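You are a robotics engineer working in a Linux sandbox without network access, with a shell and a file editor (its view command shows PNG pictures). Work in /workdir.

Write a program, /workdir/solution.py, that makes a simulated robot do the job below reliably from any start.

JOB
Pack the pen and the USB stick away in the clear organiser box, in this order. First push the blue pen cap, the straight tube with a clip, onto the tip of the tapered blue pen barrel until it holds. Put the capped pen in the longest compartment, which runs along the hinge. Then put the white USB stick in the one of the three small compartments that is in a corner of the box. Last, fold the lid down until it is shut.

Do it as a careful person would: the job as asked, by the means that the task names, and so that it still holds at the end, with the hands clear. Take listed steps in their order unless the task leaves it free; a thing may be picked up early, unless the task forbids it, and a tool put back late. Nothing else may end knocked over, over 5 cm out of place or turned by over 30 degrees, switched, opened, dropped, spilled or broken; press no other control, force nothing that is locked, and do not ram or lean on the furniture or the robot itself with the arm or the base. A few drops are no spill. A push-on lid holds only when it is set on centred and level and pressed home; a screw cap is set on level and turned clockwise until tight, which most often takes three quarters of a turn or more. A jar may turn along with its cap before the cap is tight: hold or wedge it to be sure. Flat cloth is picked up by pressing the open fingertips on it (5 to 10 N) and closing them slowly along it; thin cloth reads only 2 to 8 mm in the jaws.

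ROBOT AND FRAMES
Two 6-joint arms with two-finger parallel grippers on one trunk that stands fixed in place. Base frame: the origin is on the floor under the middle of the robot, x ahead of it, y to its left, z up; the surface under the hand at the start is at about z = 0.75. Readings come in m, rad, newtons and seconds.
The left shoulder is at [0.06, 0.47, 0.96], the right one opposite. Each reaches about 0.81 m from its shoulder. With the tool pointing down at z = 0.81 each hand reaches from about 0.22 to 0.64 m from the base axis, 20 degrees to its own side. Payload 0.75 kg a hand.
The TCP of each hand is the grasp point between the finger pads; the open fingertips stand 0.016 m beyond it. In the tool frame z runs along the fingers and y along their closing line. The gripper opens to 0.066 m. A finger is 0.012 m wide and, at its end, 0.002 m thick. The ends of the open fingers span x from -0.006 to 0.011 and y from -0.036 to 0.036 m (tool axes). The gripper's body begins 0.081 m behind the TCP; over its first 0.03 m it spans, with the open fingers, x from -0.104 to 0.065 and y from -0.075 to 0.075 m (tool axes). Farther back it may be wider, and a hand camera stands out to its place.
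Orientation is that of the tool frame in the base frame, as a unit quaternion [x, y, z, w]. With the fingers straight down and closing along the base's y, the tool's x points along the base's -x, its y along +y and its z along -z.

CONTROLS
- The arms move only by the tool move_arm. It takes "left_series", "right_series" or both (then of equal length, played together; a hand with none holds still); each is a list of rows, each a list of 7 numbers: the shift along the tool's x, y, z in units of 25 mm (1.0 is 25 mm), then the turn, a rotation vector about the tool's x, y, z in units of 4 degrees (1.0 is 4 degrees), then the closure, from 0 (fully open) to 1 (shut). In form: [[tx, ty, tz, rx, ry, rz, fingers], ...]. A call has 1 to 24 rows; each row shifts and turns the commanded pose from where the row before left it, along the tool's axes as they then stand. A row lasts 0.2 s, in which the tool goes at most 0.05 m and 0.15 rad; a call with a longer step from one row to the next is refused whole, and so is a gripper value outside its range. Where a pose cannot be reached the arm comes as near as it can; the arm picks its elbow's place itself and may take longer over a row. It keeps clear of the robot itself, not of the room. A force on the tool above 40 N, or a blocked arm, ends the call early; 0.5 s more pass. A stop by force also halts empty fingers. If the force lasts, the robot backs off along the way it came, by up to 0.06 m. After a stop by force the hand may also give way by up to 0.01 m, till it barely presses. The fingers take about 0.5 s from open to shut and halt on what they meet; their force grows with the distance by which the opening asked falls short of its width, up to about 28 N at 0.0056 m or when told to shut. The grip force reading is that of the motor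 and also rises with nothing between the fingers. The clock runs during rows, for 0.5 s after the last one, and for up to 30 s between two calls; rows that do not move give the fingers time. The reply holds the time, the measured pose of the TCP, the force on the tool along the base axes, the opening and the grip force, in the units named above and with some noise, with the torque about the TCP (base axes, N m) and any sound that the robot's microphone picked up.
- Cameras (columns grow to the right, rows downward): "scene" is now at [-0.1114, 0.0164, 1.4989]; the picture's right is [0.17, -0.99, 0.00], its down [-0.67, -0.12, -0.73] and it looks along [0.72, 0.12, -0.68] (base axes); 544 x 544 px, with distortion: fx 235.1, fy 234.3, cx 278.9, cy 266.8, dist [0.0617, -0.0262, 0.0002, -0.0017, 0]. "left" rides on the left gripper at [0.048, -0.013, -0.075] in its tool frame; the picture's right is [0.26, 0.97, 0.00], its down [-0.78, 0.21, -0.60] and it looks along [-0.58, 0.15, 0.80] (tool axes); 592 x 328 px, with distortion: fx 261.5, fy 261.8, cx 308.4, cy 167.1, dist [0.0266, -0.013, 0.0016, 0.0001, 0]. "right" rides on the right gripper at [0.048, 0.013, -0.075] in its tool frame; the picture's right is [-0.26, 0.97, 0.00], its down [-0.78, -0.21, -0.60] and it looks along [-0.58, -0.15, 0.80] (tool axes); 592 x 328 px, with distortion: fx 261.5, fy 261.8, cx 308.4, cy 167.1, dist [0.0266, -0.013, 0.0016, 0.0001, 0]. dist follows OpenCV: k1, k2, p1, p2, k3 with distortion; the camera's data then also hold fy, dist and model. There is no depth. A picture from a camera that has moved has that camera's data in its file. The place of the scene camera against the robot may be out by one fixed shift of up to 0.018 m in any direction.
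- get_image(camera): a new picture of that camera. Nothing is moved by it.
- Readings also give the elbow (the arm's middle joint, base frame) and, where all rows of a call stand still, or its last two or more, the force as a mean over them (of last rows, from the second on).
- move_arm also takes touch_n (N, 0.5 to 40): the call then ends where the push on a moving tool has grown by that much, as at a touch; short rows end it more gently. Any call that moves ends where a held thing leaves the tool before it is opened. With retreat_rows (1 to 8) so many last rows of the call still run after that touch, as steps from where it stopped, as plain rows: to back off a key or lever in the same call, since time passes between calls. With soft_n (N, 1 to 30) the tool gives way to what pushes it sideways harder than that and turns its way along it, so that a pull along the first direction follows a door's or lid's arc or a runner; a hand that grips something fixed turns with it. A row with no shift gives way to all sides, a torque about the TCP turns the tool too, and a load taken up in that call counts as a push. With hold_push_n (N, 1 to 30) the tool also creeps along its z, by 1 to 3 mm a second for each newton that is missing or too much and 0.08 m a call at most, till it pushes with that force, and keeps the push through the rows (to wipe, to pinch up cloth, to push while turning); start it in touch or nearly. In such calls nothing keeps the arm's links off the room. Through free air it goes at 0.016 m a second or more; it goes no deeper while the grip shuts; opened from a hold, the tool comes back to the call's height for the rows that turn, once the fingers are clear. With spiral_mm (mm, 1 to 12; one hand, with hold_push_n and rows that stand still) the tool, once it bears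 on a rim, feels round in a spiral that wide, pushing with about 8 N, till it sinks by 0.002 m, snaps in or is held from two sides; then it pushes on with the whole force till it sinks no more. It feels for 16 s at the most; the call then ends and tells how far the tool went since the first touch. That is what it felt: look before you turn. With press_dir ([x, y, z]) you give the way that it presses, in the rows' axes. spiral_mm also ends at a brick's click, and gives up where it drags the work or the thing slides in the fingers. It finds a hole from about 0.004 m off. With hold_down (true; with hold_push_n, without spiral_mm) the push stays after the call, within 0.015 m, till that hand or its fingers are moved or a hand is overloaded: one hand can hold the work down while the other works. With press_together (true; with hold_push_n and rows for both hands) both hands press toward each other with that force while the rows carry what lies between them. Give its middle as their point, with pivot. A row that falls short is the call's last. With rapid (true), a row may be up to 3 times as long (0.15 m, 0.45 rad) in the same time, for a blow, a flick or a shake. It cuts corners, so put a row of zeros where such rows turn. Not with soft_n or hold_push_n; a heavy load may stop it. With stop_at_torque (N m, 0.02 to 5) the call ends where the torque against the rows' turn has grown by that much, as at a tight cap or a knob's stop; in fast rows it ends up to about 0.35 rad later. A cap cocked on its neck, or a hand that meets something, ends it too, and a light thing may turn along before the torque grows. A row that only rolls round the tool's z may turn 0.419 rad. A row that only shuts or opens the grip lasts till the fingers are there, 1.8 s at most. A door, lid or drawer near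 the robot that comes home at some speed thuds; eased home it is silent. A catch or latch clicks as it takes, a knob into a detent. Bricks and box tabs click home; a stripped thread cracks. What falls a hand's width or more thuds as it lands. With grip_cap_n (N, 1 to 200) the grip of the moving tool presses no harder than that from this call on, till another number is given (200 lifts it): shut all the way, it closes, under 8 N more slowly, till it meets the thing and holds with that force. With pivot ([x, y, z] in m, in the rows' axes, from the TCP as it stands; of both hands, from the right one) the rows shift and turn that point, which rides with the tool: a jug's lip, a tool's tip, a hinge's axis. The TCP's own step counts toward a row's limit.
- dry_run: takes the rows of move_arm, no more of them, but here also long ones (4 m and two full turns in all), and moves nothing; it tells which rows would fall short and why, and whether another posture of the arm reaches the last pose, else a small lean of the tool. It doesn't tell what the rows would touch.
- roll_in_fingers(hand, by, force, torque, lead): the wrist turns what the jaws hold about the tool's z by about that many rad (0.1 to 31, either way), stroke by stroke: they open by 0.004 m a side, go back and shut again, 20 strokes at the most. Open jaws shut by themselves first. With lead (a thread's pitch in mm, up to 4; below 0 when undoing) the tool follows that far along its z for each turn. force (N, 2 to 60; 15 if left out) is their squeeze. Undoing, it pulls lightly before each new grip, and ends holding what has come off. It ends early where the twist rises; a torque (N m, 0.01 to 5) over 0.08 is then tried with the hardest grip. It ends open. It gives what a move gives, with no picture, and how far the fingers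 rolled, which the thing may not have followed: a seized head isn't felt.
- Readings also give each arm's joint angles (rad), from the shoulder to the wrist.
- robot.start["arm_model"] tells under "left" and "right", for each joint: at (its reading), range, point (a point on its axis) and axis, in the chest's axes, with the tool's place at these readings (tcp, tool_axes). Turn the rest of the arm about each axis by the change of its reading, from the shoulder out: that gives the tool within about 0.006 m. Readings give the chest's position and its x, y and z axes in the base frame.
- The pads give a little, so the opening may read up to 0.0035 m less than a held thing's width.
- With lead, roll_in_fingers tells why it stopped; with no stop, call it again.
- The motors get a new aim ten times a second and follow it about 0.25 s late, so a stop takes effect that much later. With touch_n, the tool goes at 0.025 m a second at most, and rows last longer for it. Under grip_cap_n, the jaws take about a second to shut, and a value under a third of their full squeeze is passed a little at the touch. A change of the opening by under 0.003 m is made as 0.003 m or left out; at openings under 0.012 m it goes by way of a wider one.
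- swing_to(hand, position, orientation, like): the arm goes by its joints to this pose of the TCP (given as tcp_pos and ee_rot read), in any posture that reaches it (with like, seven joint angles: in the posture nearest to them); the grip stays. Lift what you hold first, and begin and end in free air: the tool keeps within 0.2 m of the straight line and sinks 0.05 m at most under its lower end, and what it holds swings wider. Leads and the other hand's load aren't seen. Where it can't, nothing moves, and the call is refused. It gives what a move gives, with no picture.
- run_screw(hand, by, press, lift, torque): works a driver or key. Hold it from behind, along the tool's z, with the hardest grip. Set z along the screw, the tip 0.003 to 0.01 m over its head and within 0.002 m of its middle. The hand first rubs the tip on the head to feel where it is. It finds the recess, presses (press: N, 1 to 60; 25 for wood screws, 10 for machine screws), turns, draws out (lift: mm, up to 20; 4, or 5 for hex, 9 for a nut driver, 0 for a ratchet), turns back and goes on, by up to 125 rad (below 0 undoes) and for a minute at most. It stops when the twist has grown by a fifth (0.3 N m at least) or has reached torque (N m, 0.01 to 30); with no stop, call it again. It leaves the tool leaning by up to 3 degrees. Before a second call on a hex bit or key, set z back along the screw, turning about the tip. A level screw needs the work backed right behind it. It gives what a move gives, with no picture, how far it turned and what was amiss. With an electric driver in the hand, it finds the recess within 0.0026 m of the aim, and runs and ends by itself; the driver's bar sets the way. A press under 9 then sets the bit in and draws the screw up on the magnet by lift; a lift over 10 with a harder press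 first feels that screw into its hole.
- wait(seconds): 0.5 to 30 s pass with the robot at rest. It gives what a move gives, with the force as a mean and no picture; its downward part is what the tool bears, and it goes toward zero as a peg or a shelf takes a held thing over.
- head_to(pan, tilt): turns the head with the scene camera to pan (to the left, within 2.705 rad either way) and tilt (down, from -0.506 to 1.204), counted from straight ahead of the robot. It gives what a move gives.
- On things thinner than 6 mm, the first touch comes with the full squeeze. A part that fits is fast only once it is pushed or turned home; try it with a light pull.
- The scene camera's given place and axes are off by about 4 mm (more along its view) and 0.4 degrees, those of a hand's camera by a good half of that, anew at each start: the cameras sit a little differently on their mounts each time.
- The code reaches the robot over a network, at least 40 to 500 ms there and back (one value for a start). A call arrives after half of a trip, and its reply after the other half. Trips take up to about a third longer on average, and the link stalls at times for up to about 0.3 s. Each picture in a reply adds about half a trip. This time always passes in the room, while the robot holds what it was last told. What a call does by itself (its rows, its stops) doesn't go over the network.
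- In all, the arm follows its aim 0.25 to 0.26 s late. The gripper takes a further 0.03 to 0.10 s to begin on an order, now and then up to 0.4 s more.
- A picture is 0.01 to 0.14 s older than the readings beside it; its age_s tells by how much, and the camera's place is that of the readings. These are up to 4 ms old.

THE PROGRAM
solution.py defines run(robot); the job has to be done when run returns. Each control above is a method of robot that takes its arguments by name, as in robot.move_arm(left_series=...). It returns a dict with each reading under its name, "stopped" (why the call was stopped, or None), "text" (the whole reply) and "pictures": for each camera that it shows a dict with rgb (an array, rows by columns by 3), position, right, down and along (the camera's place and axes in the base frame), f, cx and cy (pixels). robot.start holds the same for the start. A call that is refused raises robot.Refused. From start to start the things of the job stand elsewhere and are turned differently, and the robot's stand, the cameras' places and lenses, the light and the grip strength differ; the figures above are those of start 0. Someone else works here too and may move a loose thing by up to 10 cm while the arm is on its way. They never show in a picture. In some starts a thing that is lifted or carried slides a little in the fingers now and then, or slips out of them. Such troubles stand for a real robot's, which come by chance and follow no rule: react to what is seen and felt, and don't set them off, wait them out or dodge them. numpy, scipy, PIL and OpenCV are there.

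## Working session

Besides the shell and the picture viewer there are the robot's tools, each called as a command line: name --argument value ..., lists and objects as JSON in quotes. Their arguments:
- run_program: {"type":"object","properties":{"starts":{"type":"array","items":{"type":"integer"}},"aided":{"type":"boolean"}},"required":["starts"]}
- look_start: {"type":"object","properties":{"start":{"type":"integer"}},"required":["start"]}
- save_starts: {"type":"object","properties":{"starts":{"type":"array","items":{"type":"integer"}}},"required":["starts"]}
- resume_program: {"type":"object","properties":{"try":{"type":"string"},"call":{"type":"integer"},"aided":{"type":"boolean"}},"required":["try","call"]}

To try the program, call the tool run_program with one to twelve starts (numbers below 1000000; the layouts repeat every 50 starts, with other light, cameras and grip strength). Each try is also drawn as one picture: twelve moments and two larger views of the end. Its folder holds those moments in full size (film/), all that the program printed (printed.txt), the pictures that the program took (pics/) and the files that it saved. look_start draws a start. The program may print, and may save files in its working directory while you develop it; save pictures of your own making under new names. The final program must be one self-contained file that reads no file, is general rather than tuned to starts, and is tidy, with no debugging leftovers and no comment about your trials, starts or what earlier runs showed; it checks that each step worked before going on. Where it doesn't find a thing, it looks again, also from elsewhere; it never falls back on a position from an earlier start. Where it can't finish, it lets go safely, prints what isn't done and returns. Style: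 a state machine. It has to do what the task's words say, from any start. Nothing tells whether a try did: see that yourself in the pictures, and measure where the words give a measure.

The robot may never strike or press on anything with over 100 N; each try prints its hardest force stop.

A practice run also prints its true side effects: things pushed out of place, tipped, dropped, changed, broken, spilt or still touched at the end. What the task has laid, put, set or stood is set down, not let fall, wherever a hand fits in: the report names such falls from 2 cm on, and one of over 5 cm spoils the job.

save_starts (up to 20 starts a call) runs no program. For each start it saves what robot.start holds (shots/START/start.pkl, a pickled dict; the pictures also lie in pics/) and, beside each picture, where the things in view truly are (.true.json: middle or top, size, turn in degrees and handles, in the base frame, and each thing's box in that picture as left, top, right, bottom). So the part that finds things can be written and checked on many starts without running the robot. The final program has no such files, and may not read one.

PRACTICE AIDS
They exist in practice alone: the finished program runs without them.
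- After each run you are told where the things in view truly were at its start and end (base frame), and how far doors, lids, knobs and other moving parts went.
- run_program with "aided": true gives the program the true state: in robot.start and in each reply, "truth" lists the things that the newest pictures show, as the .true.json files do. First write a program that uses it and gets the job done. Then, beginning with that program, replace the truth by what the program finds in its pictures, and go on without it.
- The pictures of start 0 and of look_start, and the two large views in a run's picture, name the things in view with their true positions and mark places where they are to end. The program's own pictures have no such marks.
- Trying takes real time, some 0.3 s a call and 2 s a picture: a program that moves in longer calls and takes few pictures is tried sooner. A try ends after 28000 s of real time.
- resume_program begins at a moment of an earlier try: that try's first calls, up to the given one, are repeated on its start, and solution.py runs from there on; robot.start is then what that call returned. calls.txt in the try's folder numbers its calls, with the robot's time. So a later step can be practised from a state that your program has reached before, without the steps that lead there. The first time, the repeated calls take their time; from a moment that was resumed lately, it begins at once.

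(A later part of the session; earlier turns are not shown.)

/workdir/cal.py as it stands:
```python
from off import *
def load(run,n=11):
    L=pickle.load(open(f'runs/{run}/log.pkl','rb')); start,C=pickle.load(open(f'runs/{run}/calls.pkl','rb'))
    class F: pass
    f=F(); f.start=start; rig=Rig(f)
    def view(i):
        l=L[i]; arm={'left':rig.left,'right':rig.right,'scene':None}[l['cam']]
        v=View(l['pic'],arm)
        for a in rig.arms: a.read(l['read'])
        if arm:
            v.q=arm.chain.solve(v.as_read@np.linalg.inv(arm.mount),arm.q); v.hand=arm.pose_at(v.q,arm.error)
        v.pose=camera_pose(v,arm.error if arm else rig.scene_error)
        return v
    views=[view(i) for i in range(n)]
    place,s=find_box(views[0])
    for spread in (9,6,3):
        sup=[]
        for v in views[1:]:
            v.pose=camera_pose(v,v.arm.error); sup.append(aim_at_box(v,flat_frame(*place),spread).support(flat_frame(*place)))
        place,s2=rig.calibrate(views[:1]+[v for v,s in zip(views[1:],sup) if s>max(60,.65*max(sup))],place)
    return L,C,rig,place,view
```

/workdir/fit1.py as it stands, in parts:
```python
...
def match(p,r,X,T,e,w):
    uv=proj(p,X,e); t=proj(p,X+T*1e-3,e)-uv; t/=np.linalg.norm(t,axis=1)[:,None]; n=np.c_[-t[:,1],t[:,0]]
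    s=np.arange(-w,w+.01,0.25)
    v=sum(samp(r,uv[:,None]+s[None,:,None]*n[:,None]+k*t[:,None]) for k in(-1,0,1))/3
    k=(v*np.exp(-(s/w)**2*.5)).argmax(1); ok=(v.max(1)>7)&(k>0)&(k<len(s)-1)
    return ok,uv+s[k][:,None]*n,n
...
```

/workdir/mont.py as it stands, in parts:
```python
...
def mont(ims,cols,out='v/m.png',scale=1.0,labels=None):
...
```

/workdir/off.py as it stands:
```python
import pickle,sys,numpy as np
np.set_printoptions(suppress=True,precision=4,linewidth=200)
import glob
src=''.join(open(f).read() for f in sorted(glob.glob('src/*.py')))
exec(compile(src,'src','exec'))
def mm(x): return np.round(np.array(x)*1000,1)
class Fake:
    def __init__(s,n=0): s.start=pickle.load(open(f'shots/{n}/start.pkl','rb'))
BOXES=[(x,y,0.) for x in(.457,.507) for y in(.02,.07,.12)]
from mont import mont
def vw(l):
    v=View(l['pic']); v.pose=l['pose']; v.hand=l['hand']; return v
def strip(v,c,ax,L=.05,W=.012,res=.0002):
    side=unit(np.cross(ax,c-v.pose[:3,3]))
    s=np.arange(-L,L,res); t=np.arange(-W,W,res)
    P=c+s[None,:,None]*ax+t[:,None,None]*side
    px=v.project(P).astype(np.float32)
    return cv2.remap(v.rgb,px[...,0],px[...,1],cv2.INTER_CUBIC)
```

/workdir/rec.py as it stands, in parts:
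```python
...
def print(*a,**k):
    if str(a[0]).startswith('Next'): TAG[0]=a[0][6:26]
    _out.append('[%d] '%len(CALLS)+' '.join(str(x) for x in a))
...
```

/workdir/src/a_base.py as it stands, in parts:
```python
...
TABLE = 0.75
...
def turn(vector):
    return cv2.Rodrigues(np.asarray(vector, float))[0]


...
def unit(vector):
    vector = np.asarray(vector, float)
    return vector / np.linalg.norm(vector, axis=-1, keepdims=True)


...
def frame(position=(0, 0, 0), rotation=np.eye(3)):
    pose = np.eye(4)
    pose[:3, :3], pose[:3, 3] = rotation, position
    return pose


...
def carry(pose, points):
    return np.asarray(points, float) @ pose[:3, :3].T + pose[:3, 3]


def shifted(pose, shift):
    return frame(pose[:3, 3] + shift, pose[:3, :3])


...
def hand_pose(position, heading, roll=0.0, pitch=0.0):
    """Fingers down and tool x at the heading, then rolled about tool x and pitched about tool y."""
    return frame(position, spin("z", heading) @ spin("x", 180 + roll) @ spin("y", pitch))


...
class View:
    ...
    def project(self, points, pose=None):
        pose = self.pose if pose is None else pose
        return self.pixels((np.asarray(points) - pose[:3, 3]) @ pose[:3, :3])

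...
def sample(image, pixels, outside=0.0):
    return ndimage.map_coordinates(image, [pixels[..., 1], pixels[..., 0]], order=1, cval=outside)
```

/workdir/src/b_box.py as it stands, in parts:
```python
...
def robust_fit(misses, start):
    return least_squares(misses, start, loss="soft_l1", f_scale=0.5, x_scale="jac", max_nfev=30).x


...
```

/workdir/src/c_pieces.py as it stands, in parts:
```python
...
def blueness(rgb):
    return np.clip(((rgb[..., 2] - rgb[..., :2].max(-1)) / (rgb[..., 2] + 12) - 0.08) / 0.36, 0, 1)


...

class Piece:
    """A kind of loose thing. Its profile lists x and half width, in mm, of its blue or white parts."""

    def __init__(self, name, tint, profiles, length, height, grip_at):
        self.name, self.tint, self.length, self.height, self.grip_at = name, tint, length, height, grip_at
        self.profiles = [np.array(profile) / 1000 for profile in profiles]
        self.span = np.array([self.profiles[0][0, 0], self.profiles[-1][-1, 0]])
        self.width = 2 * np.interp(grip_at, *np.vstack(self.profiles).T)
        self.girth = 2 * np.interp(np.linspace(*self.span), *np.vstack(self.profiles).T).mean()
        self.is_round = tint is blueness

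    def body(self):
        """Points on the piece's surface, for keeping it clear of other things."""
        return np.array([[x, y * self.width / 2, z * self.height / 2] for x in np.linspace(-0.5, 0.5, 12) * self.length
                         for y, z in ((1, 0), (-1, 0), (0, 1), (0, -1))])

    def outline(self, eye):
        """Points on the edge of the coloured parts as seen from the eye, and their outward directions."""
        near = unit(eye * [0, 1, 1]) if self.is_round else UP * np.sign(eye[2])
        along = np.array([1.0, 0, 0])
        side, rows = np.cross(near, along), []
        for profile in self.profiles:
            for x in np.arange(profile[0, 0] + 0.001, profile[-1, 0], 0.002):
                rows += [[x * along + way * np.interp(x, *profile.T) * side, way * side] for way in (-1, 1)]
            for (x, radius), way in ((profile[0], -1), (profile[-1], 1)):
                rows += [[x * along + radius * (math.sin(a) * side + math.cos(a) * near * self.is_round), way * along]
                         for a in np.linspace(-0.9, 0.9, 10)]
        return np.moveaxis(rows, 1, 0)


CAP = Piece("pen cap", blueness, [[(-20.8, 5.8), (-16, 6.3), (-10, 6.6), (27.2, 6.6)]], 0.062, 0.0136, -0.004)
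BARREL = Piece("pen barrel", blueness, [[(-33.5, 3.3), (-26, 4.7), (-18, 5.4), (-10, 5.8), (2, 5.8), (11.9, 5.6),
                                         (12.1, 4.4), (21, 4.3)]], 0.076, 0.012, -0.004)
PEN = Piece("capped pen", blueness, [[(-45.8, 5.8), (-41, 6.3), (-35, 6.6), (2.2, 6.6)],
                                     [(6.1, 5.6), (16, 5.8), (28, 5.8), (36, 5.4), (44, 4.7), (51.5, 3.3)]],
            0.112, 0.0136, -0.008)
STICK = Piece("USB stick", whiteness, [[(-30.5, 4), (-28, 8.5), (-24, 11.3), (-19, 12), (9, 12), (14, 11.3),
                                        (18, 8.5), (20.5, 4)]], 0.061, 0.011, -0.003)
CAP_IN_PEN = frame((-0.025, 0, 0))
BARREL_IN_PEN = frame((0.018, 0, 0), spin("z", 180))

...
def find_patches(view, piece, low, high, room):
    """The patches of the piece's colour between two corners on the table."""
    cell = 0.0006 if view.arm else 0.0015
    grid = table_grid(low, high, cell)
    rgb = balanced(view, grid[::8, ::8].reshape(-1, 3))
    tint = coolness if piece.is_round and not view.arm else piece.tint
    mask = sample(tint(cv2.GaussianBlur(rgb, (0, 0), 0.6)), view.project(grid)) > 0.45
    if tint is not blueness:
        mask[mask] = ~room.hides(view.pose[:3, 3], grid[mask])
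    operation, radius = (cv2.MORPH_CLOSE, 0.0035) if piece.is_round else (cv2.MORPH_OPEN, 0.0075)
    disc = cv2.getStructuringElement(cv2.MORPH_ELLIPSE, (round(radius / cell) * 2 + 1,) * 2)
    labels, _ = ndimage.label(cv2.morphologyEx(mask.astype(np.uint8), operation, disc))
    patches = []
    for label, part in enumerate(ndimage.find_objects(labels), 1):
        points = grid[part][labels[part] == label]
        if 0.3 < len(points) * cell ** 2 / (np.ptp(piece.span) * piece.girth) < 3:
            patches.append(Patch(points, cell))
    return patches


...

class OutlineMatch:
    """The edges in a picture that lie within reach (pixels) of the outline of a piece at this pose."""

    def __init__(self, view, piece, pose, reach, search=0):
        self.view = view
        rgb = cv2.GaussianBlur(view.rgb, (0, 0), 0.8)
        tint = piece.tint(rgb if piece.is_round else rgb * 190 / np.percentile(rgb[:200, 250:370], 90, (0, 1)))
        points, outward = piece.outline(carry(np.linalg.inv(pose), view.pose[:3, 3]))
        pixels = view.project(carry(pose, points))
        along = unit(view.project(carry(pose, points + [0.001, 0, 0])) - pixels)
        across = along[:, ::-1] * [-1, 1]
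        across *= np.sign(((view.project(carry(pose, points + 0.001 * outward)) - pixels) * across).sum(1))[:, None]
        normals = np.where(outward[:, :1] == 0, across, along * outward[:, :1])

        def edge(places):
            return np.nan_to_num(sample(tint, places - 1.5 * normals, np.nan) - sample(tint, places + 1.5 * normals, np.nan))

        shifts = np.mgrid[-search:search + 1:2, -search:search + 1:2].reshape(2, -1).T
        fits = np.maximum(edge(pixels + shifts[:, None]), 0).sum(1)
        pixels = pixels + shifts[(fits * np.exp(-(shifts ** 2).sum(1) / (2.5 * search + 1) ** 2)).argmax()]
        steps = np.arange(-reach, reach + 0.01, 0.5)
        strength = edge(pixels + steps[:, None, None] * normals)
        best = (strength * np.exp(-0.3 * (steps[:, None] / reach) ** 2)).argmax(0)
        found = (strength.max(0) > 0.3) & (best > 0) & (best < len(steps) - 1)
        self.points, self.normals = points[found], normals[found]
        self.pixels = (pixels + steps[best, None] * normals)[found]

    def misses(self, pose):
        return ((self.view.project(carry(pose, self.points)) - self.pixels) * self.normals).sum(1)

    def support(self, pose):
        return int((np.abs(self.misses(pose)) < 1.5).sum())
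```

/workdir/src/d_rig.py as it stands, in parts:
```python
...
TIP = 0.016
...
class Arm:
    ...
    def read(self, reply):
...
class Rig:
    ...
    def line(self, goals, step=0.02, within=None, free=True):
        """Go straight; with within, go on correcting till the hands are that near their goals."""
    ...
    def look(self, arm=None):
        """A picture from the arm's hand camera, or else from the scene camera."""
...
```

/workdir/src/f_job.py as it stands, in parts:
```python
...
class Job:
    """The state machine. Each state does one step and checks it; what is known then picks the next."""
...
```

View /workdir/v/m.png

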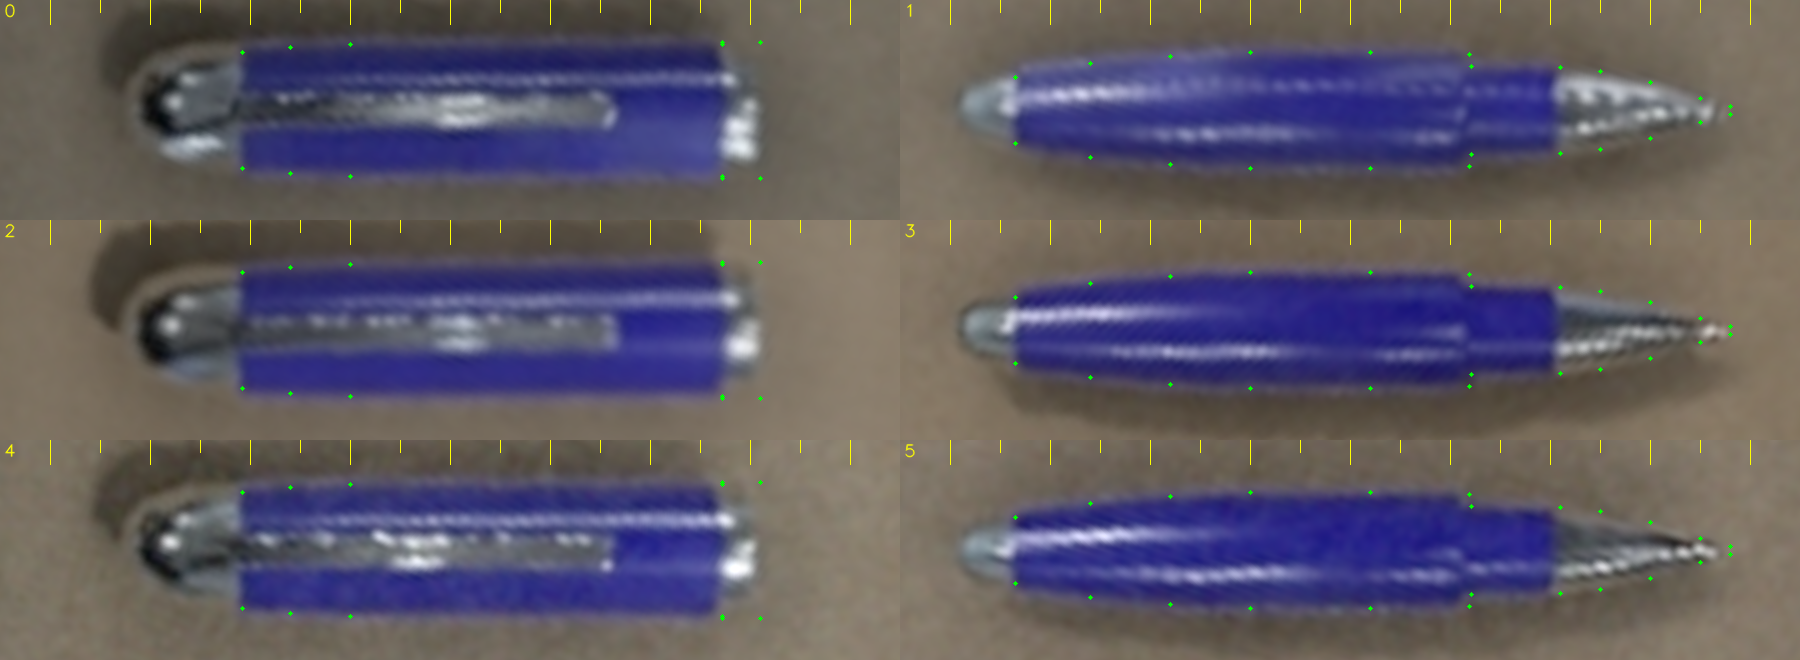

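```bash
cd /workdir; python3 - <<'E'
s=open('src/c_pieces.py').read()
a=s.index('class Piece:'); b=s.index('CAP_IN_PEN')
s=s[:a]+'''class Piece:
    """A kind of loose thing. Profiles list x and half width, in mm, of its coloured parts and its metal head."""

    def __init__(self, name, length, height, grip_at, profile, metal=()):
        self.name, self.length, self.height, self.grip_at = name, length, height, grip_at
        self.profile, self.metal = np.array(profile) / 1000, np.array(metal).reshape(-1, 2) / 1000
        self.span = self.profile[[0, -1], 0]
        self.width = 2 * np.interp(grip_at, *self.profile.T)
        self.girth = 2 * np.interp(np.linspace(*self.span), *self.profile.T).mean()
        self.is_round = self.width < 1.2 * height

    def body(self):
        """Points on the piece's surface, for keeping it clear of other things."""
        return np.array([[x, y * self.width / 2, z * self.height / 2] for x in np.linspace(-0.5, 0.5, 12) * self.length
                         for y, z in ((1, 0), (-1, 0), (0, 1), (0, -1))])

    def axis(self, pose):
        return carry(pose, np.outer((-0.5, 0.5), (self.length, 0, 0)))

    def outline(self, eye):
        """Points on a round piece's edge as seen from the eye, their outward directions, and which are metal."""
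        near, along = unit(eye * [0, 1, 1]), np.array([1.0, 0, 0])
        side = np.cross(near, along)
        rows = [[*(x * along + radius * (math.sin(a) * side + math.cos(a) * near)), *way * along, False]
                for (x, radius), way in zip(self.profile[[0, -1]], (-1, 1)) for a in np.linspace(-0.8, 0.8, 6)]
        for profile in (self.profile, self.metal):
            rows += [[*(x * along + way * np.interp(x, *profile.T) * side), *way * side, profile is self.metal]
                     for x in np.arange(profile[0, 0] + 0.001, profile[-1, 0], 0.0015) for way in (-1, 1)]
        rows = np.array(rows)
        return rows[:, :3], rows[:, 3:6], rows[:, 6] > 0


CAP = Piece("pen cap", 0.062, 0.0136, -0.004, [(-20.8, 5.8), (-16, 6.3), (-10, 6.6), (27.2, 6.6)],
            metal=[(27.2, 6.8), (30.5, 6.8)])
BARREL = Piece("pen barrel", 0.076, 0.012, -0.004,
               [(-33.5, 3.3), (-26, 4.7), (-18, 5.4), (-10, 5.8), (2, 5.8), (11.6, 5.6), (11.8, 4.4), (20.8, 4.2)],
               metal=[(21, 4.1), (25, 3.7), (30, 2.5), (35, 1.0), (36.5, 0.6)])
PEN = Piece("capped pen", 0.112, 0.0136, -0.008,
            [(-45.8, 5.8), (-35, 6.6), (2.2, 6.6), (6.1, 5.6), (28, 5.8), (44, 4.7), (51.5, 3.3)])
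STICK = Piece("USB stick", 0.061, 0.011, -0.003,
              [(-30.5, 4), (-28, 8.5), (-24, 11.3), (-19, 12), (9, 12), (14, 11.3), (18, 8.5), (20.5, 4)])
'''+s[b:]
s=s.replace("tint = coolness if piece.is_round and not view.arm else piece.tint","tint = whiteness if not piece.is_round else blueness if view.arm else coolness")
a=s.index('class OutlineMatch')
s=s[:a]+'''class OutlineMatch:
    """The edges in a picture that lie within reach (pixels) of the outline of a round piece at this pose.

    With search, the outline is first slid by up to that many pixels to where it fits the blue best,
    leaving out the line (two points) along which another blue piece lies.
    """

    def __init__(self, view, piece, pose, reach, search=0, other=None):
        self.view = view
        rgb = cv2.GaussianBlur(view.rgb, (0, 0), 0.6)
        points, outward, metal = piece.outline(carry(np.linalg.inv(pose), view.pose[:3, 3]))
        pixels = view.project(carry(pose, points))
        along = unit(view.project(carry(pose, points + [0.001, 0, 0])) - pixels)
        across = along[:, ::-1] * [-1, 1]
        across *= np.sign(((view.project(carry(pose, points + 0.001 * outward)) - pixels) * across).sum(1))[:, None]
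        sides = outward[:, 0] == 0
        normals = np.where(sides[:, None], across, along * outward[:, :1])
        if search:
            blue = blueness(rgb)
            if other is not None:
                cv2.line(blue, *view.project(other).round().astype(int).tolist(), 0.0, 52)
            shifts = np.mgrid[-search:search + 1:2, -search:search + 1:2].reshape(2, -1).T
            inner, outer = (sample(blue, (pixels + way * normals)[~metal] + shifts[:, None], np.nan) for way in (-2.5, 2.5))
            fits = np.nansum((inner - outer) * np.where(sides, 1, 2)[~metal], 1)
            pixels = pixels + shifts[(fits * np.exp(-(shifts ** 2).sum(1) / (2 * search) ** 2)).argmax()]
        steps = np.arange(-reach - 2, reach + 2.01, 0.25)
        colours = np.stack([sample(rgb[..., c], pixels + steps[:, None, None] * normals, np.nan) for c in range(3)], -1)
        ground = colours[-4:].mean(0)
        unlike = np.linalg.norm(colours - ground, axis=-1) / (0.3 * np.linalg.norm(ground, axis=-1) + 10)
        inside = np.where(metal, np.minimum(unlike, 1), blueness(colours))
        strength = np.nan_to_num(-ndimage.gaussian_filter1d(inside, 4, axis=0, order=1, mode="nearest"))
        best = (strength * np.exp(-0.3 * (steps[:, None] / reach) ** 2)).argmax(0)
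        found = (strength.max(0) > 0.025) & (np.abs(steps[best]) < reach) & np.isfinite(inside).all(0)
        self.points, self.normals, self.sides = points[found], normals[found], sides[found]
        self.pixels = (pixels + steps[best, None] * normals)[found]

    def misses(self, pose, swell):
        """In pixels. Swell is how much wider blur makes the piece look."""
        return ((self.view.project(carry(pose, self.points)) - self.pixels) * self.normals).sum(1) + swell * self.sides

    def support(self, pose, swell):
        return int((np.abs(self.misses(pose, swell)) < 1.2).sum())


def fit_pair(views):
    """Fit how two arms hold their pieces to a picture from each hand; both pictures show both pieces.

    Returns the grips, and the shift from where the second arm has its hand to where the first sees it.
    """
    arms = list(views)
    pairs = list(itertools.product(range(2), repeat=2))
    doubt = np.r_[[0.004, 0.0006, 0.002, 0.09, 0.012] * 2, [0.004] * 3, [1.5] * 4]
    pads = frame((0, 0, TIP - 0.006))

    def grip(x, holder):
        change = x[5 * holder:][:5]
        return pads @ frame(change[:3], turn([0, *change[3:]])) @ np.linalg.inv(pads) @ arms[holder].grip

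    def pose(x, holder, seer):
        return shifted(views[arms[holder]].hand @ grip(x, holder), x[10:13] * (holder - seer))

    def misses(x):
        parts = [0.5 * match.misses(pose(x, *pair), x[13 + pairs.index(pair)]) for pair, match in matches.items()]
        return np.concatenate([*parts, 0.5 * x / doubt])

    x, matches = np.zeros(len(doubt)), {}
    for reach, own, across in ((6, 30, None), (5, 0, 40), (5, 0, 0), (3, 0, 0)):
        for holder, seer in pairs:
            search = own if holder == seer else across
            if search is not None:
                other = None if holder == seer else arms[seer].held.axis(pose(x, seer, seer))
                matches[holder, seer] = OutlineMatch(views[arms[seer]], arms[holder].held, pose(x, holder, seer),
                                                     reach, search, other)
        x = robust_fit(misses, x)
    supports = [matches[pair].support(pose(x, *pair), x[13 + k]) for k, pair in enumerate(pairs)]
    print("DBG grips", (x[:13] * 1000).round(1), x[13:].round(1), supports)
    DEBUG.append([(match, pose(x, *pair)) for pair, match in matches.items()])
    return [grip(x, 0), grip(x, 1)], x[10:13], min(supports)


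DEBUG = []
'''
open('src/c_pieces.py','w').write(s)
E
cat > t18.py <<'E'
from cal import *
def nominal(P):
    lying=frame((0,0,TABLE+P.height/2)); hand=hand_pose((P.grip_at,0,TABLE+TIP+.0003),0); return np.linalg.inv(hand)@lying
ims=[];lab=[]
for run,ii in eval(sys.argv[1]):
    L=pickle.load(open(f'runs/{run}/log.pkl','rb')); job=Job(Fake(0)); A,B=job.arms
    for i in ii:
        A.held,B.held,A.grip,B.grip=CAP,BARREL,nominal(CAP),nominal(BARREL)
        views={A:vw(L[i]),B:vw(L[i+1])}; print(run,i,end=' ')
        g,off,s=fit_pair(views)
        tip=carry(np.linalg.inv(views[A].hand@g[0])@shifted(views[B].hand@g[1],off),(.038,0,0))-[.031,0,0]; print('      tip',mm(tip))
        for arm in(A,B):
            v=views[arm]; S=3; im=cv2.resize(((v.rgb[:170,210:410]/255)**.7*255).astype(np.uint8),None,fx=S,fy=S,interpolation=cv2.INTER_CUBIC)
            for m,pose in DEBUG[-1]:
                if m.view is v:
                    for p,q in zip(m.pixels,v.project(carry(pose,m.points))):
                        cv2.circle(im,tuple(((p-[210,0]+.5)*S).astype(int)),1,(255,0,0),-1); cv2.circle(im,tuple(((q-[210,0]+.5)*S).astype(int)),1,(0,255,0),-1)
            ims.append(im); lab.append(f'{run[-1]}:{i}')
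mont(ims[:16],4,labels=lab,scale=.8)
E
python3 t18.py "[('014_start3',(19,33,45)),('014_start4',(19,47,57)),('014_start2',(19,27)),('014_start3',(23,27,37,41,49,53,57)),('014_start4',(23,27,33,37,41,53)),('011_start1',(19,23))]"
```

```text
014_start3 19 DBG grips [  0.1   0.5  -1.2  -0.3 -12.5  -1.    0.7   2.7  -5.3 -15.7  -0.7  -0.4   1.2] [ 0.  -0.7 -0.  -0.4] [54, 32, 48, 63]
      tip [-28.9 -27.7 -19. ]
014_start3 33 DBG grips [ -0.3   0.1  -0.4 136.3   3.3  -0.8   0.6   2.9  18.5 -14.7  -1.6  -1.6   0.1] [ 0.1 -0.6 -0.2 -0.3] [50, 35, 48, 61]
      tip [-27.5 -28.5 -15.9]
014_start3 45 DBG grips [-0.8  0.1  0.7 94.1 25.  -1.4  0.5  3.9 38.6 -8.7 -1.7 -1.7  1.7] [ 0.6 -2.2  0.  -0.6] [48, 7, 33, 70]
      tip [-16.3  -9.1   9.8]
014_start4 19 DBG grips [  0.1   0.2   0.2  45.   13.1  -1.8   0.4   1.5 -10.3  -9.3  -1.3  -3.8   0.4] [ 0.  -0.5 -0.2 -0.3] [46, 36, 45, 71]
      tip [-28.2 -30.3 -18.8]
014_start4 47 DBG grips [  6.4   0.7   1.1 111.2   5.8  -0.6   0.5   1.1 125.6  -6.2  -2.   -4.4  -1.6] [ 0.4 -0.5 -0.1 -0.3] [50, 31, 40, 61]
      tip [-26.7 -34.4 -21.8]
014_start4 57 DBG grips [ -0.5   0.2  -0.8  97.5   1.7   2.2   0.4   2.   63.5 -15.9   3.5  -1.8   1.4] [-0.3  0.3  1.7 -0.2] [41, 5, 7, 55]
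      tip [-9.2  1.5  0.7]
014_start2 19 DBG grips [-0.4  0.1 -0.2 -4.9  2.2 -1.6  0.3  1.1 13.2 -0.8 -3.6 -3.4 -3.7] [ 0.2 -0.8 -0.1 -0.3] [53, 31, 44, 63]
      tip [-27.4 -23.2 -21.5]
014_start2 27 DBG grips [-0.3  0.1 -0.3  1.5 -2.9 -1.2  0.4  0.4 29.3 -3.2 -0.2 -1.5 -3.7] [-0.1 -0.4  0.7 -0.7] [53, 19, 14, 62]
      tip [-11.8   0.1   0.5]
014_start3 23 DBG grips [  0.    0.5  -1.2  -4.  -10.4  -1.    0.8   2.7  -3.  -16.3  -0.4  -0.3   0.7] [ 0.  -0.6  0.1 -0.4] [53, 31, 46, 66]
      tip [-26.6 -27.7 -18.7]
014_start3 27 DBG grips [  0.    0.5  -1.2  -3.  -12.4  -1.    0.8   2.7  -2.3 -18.2  -0.7  -0.5   1. ] [ 0.1 -0.6 -0.  -0.4] [54, 32, 47, 65]
      tip [-27.3 -27.6 -20.2]
014_start3 37 DBG grips [ -0.6   0.1   0.  128.4   8.2  -0.6   0.7   2.7  20.9 -16.3  -2.1  -1.5  -0.2] [ 0.3 -0.5  0.1 -0.4] [48, 34, 47, 58]
      tip [-29.  -29.2 -19.6]
014_start3 41 DBG grips [ -0.3   0.   -0.4 137.1   7.8  -0.7   0.7   2.9  19.4 -17.3  -1.7  -0.9   0.1] [ 0.2 -0.6  0.1 -0.2] [47, 34, 50, 61]
      tip [-29.6 -28.  -18.7]
014_start3 49 DBG grips [ -0.8  -0.1   0.5 124.8  21.5  -0.2   0.6   2.7  52.2 -10.8  -2.1  -2.    0.2] [ 0.7 -0.7  0.2 -0.2] [54, 33, 48, 66]
      tip [-27.3 -25.7 -19.4]
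014_start3 53 DBG grips [ -0.7  -0.1   0.3 127.6  20.   -0.1   0.6   2.5  57.4 -11.6  -1.8  -2.    0.1] [ 0.8 -0.6  0.3 -0.3] [53, 34, 51, 66]
      tip [-26.6 -26.2 -18.4]
014_start3 57 DBG grips [ -0.9  -0.    0.7 118.5  22.7  -0.2   0.7   2.6  56.7 -13.6  -2.2  -2.7  -0.2] [ 0.9 -0.5  0.3 -0.3] [56, 31, 47, 61]
      tip [-25.1 -27.9 -21.1]
014_start4 23 DBG grips [  0.2   0.3   0.3  53.4   7.6  -1.9   0.4   2.3 -11.   -7.7  -1.6  -3.9   0.5] [-0.1 -0.5 -0.2 -0.3] [47, 37, 44, 69]
      tip [-29.5 -27.7 -19.1]
014_start4 27 DBG grips [ 0.2  0.4  0.3 51.4  6.2 -1.9  0.3  2.3 -9.3 -6.9 -1.1 -3.9  0.4] [-0.1 -0.5 -0.2 -0.3] [56, 36, 45, 67]
      tip [-29.6 -28.1 -19.4]
014_start4 33 DBG grips [  3.7   0.3   0.5 113.   11.   -1.4   0.4   2.1  57.1  -8.6  -1.7  -4.4   0.1] [ 0.  -0.4 -0.2 -0.2] [50, 39, 44, 59]
      tip [-30.9 -32.6 -20.5]
014_start4 37 DBG grips [  3.6   0.3   0.4 107.1  14.1  -1.4   0.3   2.   54.7  -7.2  -1.6  -3.9   0. ] [ 0.1 -0.4 -0.1 -0.1] [50, 32, 41, 64]
      tip [-27.9 -28.3 -21.7]
014_start4 41 DBG grips [  3.5   0.3   0.5 101.8  13.4  -1.4   0.4   2.   57.7  -7.8  -1.3  -4.   -0.1] [ 0.2 -0.4 -0.1 -0.2] [48, 32, 42, 64]
      tip [-28.2 -28.4 -21.6]
014_start4 53 DBG grips [  8.5   0.5   0.1 118.7   5.3  -0.2   0.5   2.  142.4  -8.6  -1.1  -3.3  -0.5] [ 0.4 -0.6 -0.3 -0.1] [54, 35, 38, 65]
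      tip [-30.4 -33.8 -23.1]
011_start1 19 DBG grips [ -0.5   0.5  -0.3   4.3  -9.6  -0.8   0.4   0.8 -10.7  -8.3  -2.5  -1.1  -1.4] [-0.1 -0.2 -0.2  0.2] [57, 34, 42, 73]
      tip [-27.4 -17.8 -20.3]
011_start1 23 DBG grips [-0.4  0.4 -0.5  6.2 -6.8  0.3  0.7 -1.7 39.   1.8 -1.2  2.3 -2.5] [-0.3 -0.7 -0.3 -0.3] [52, 29, 16, 64]
      tip [-15.4  -0.2   0.8]
```

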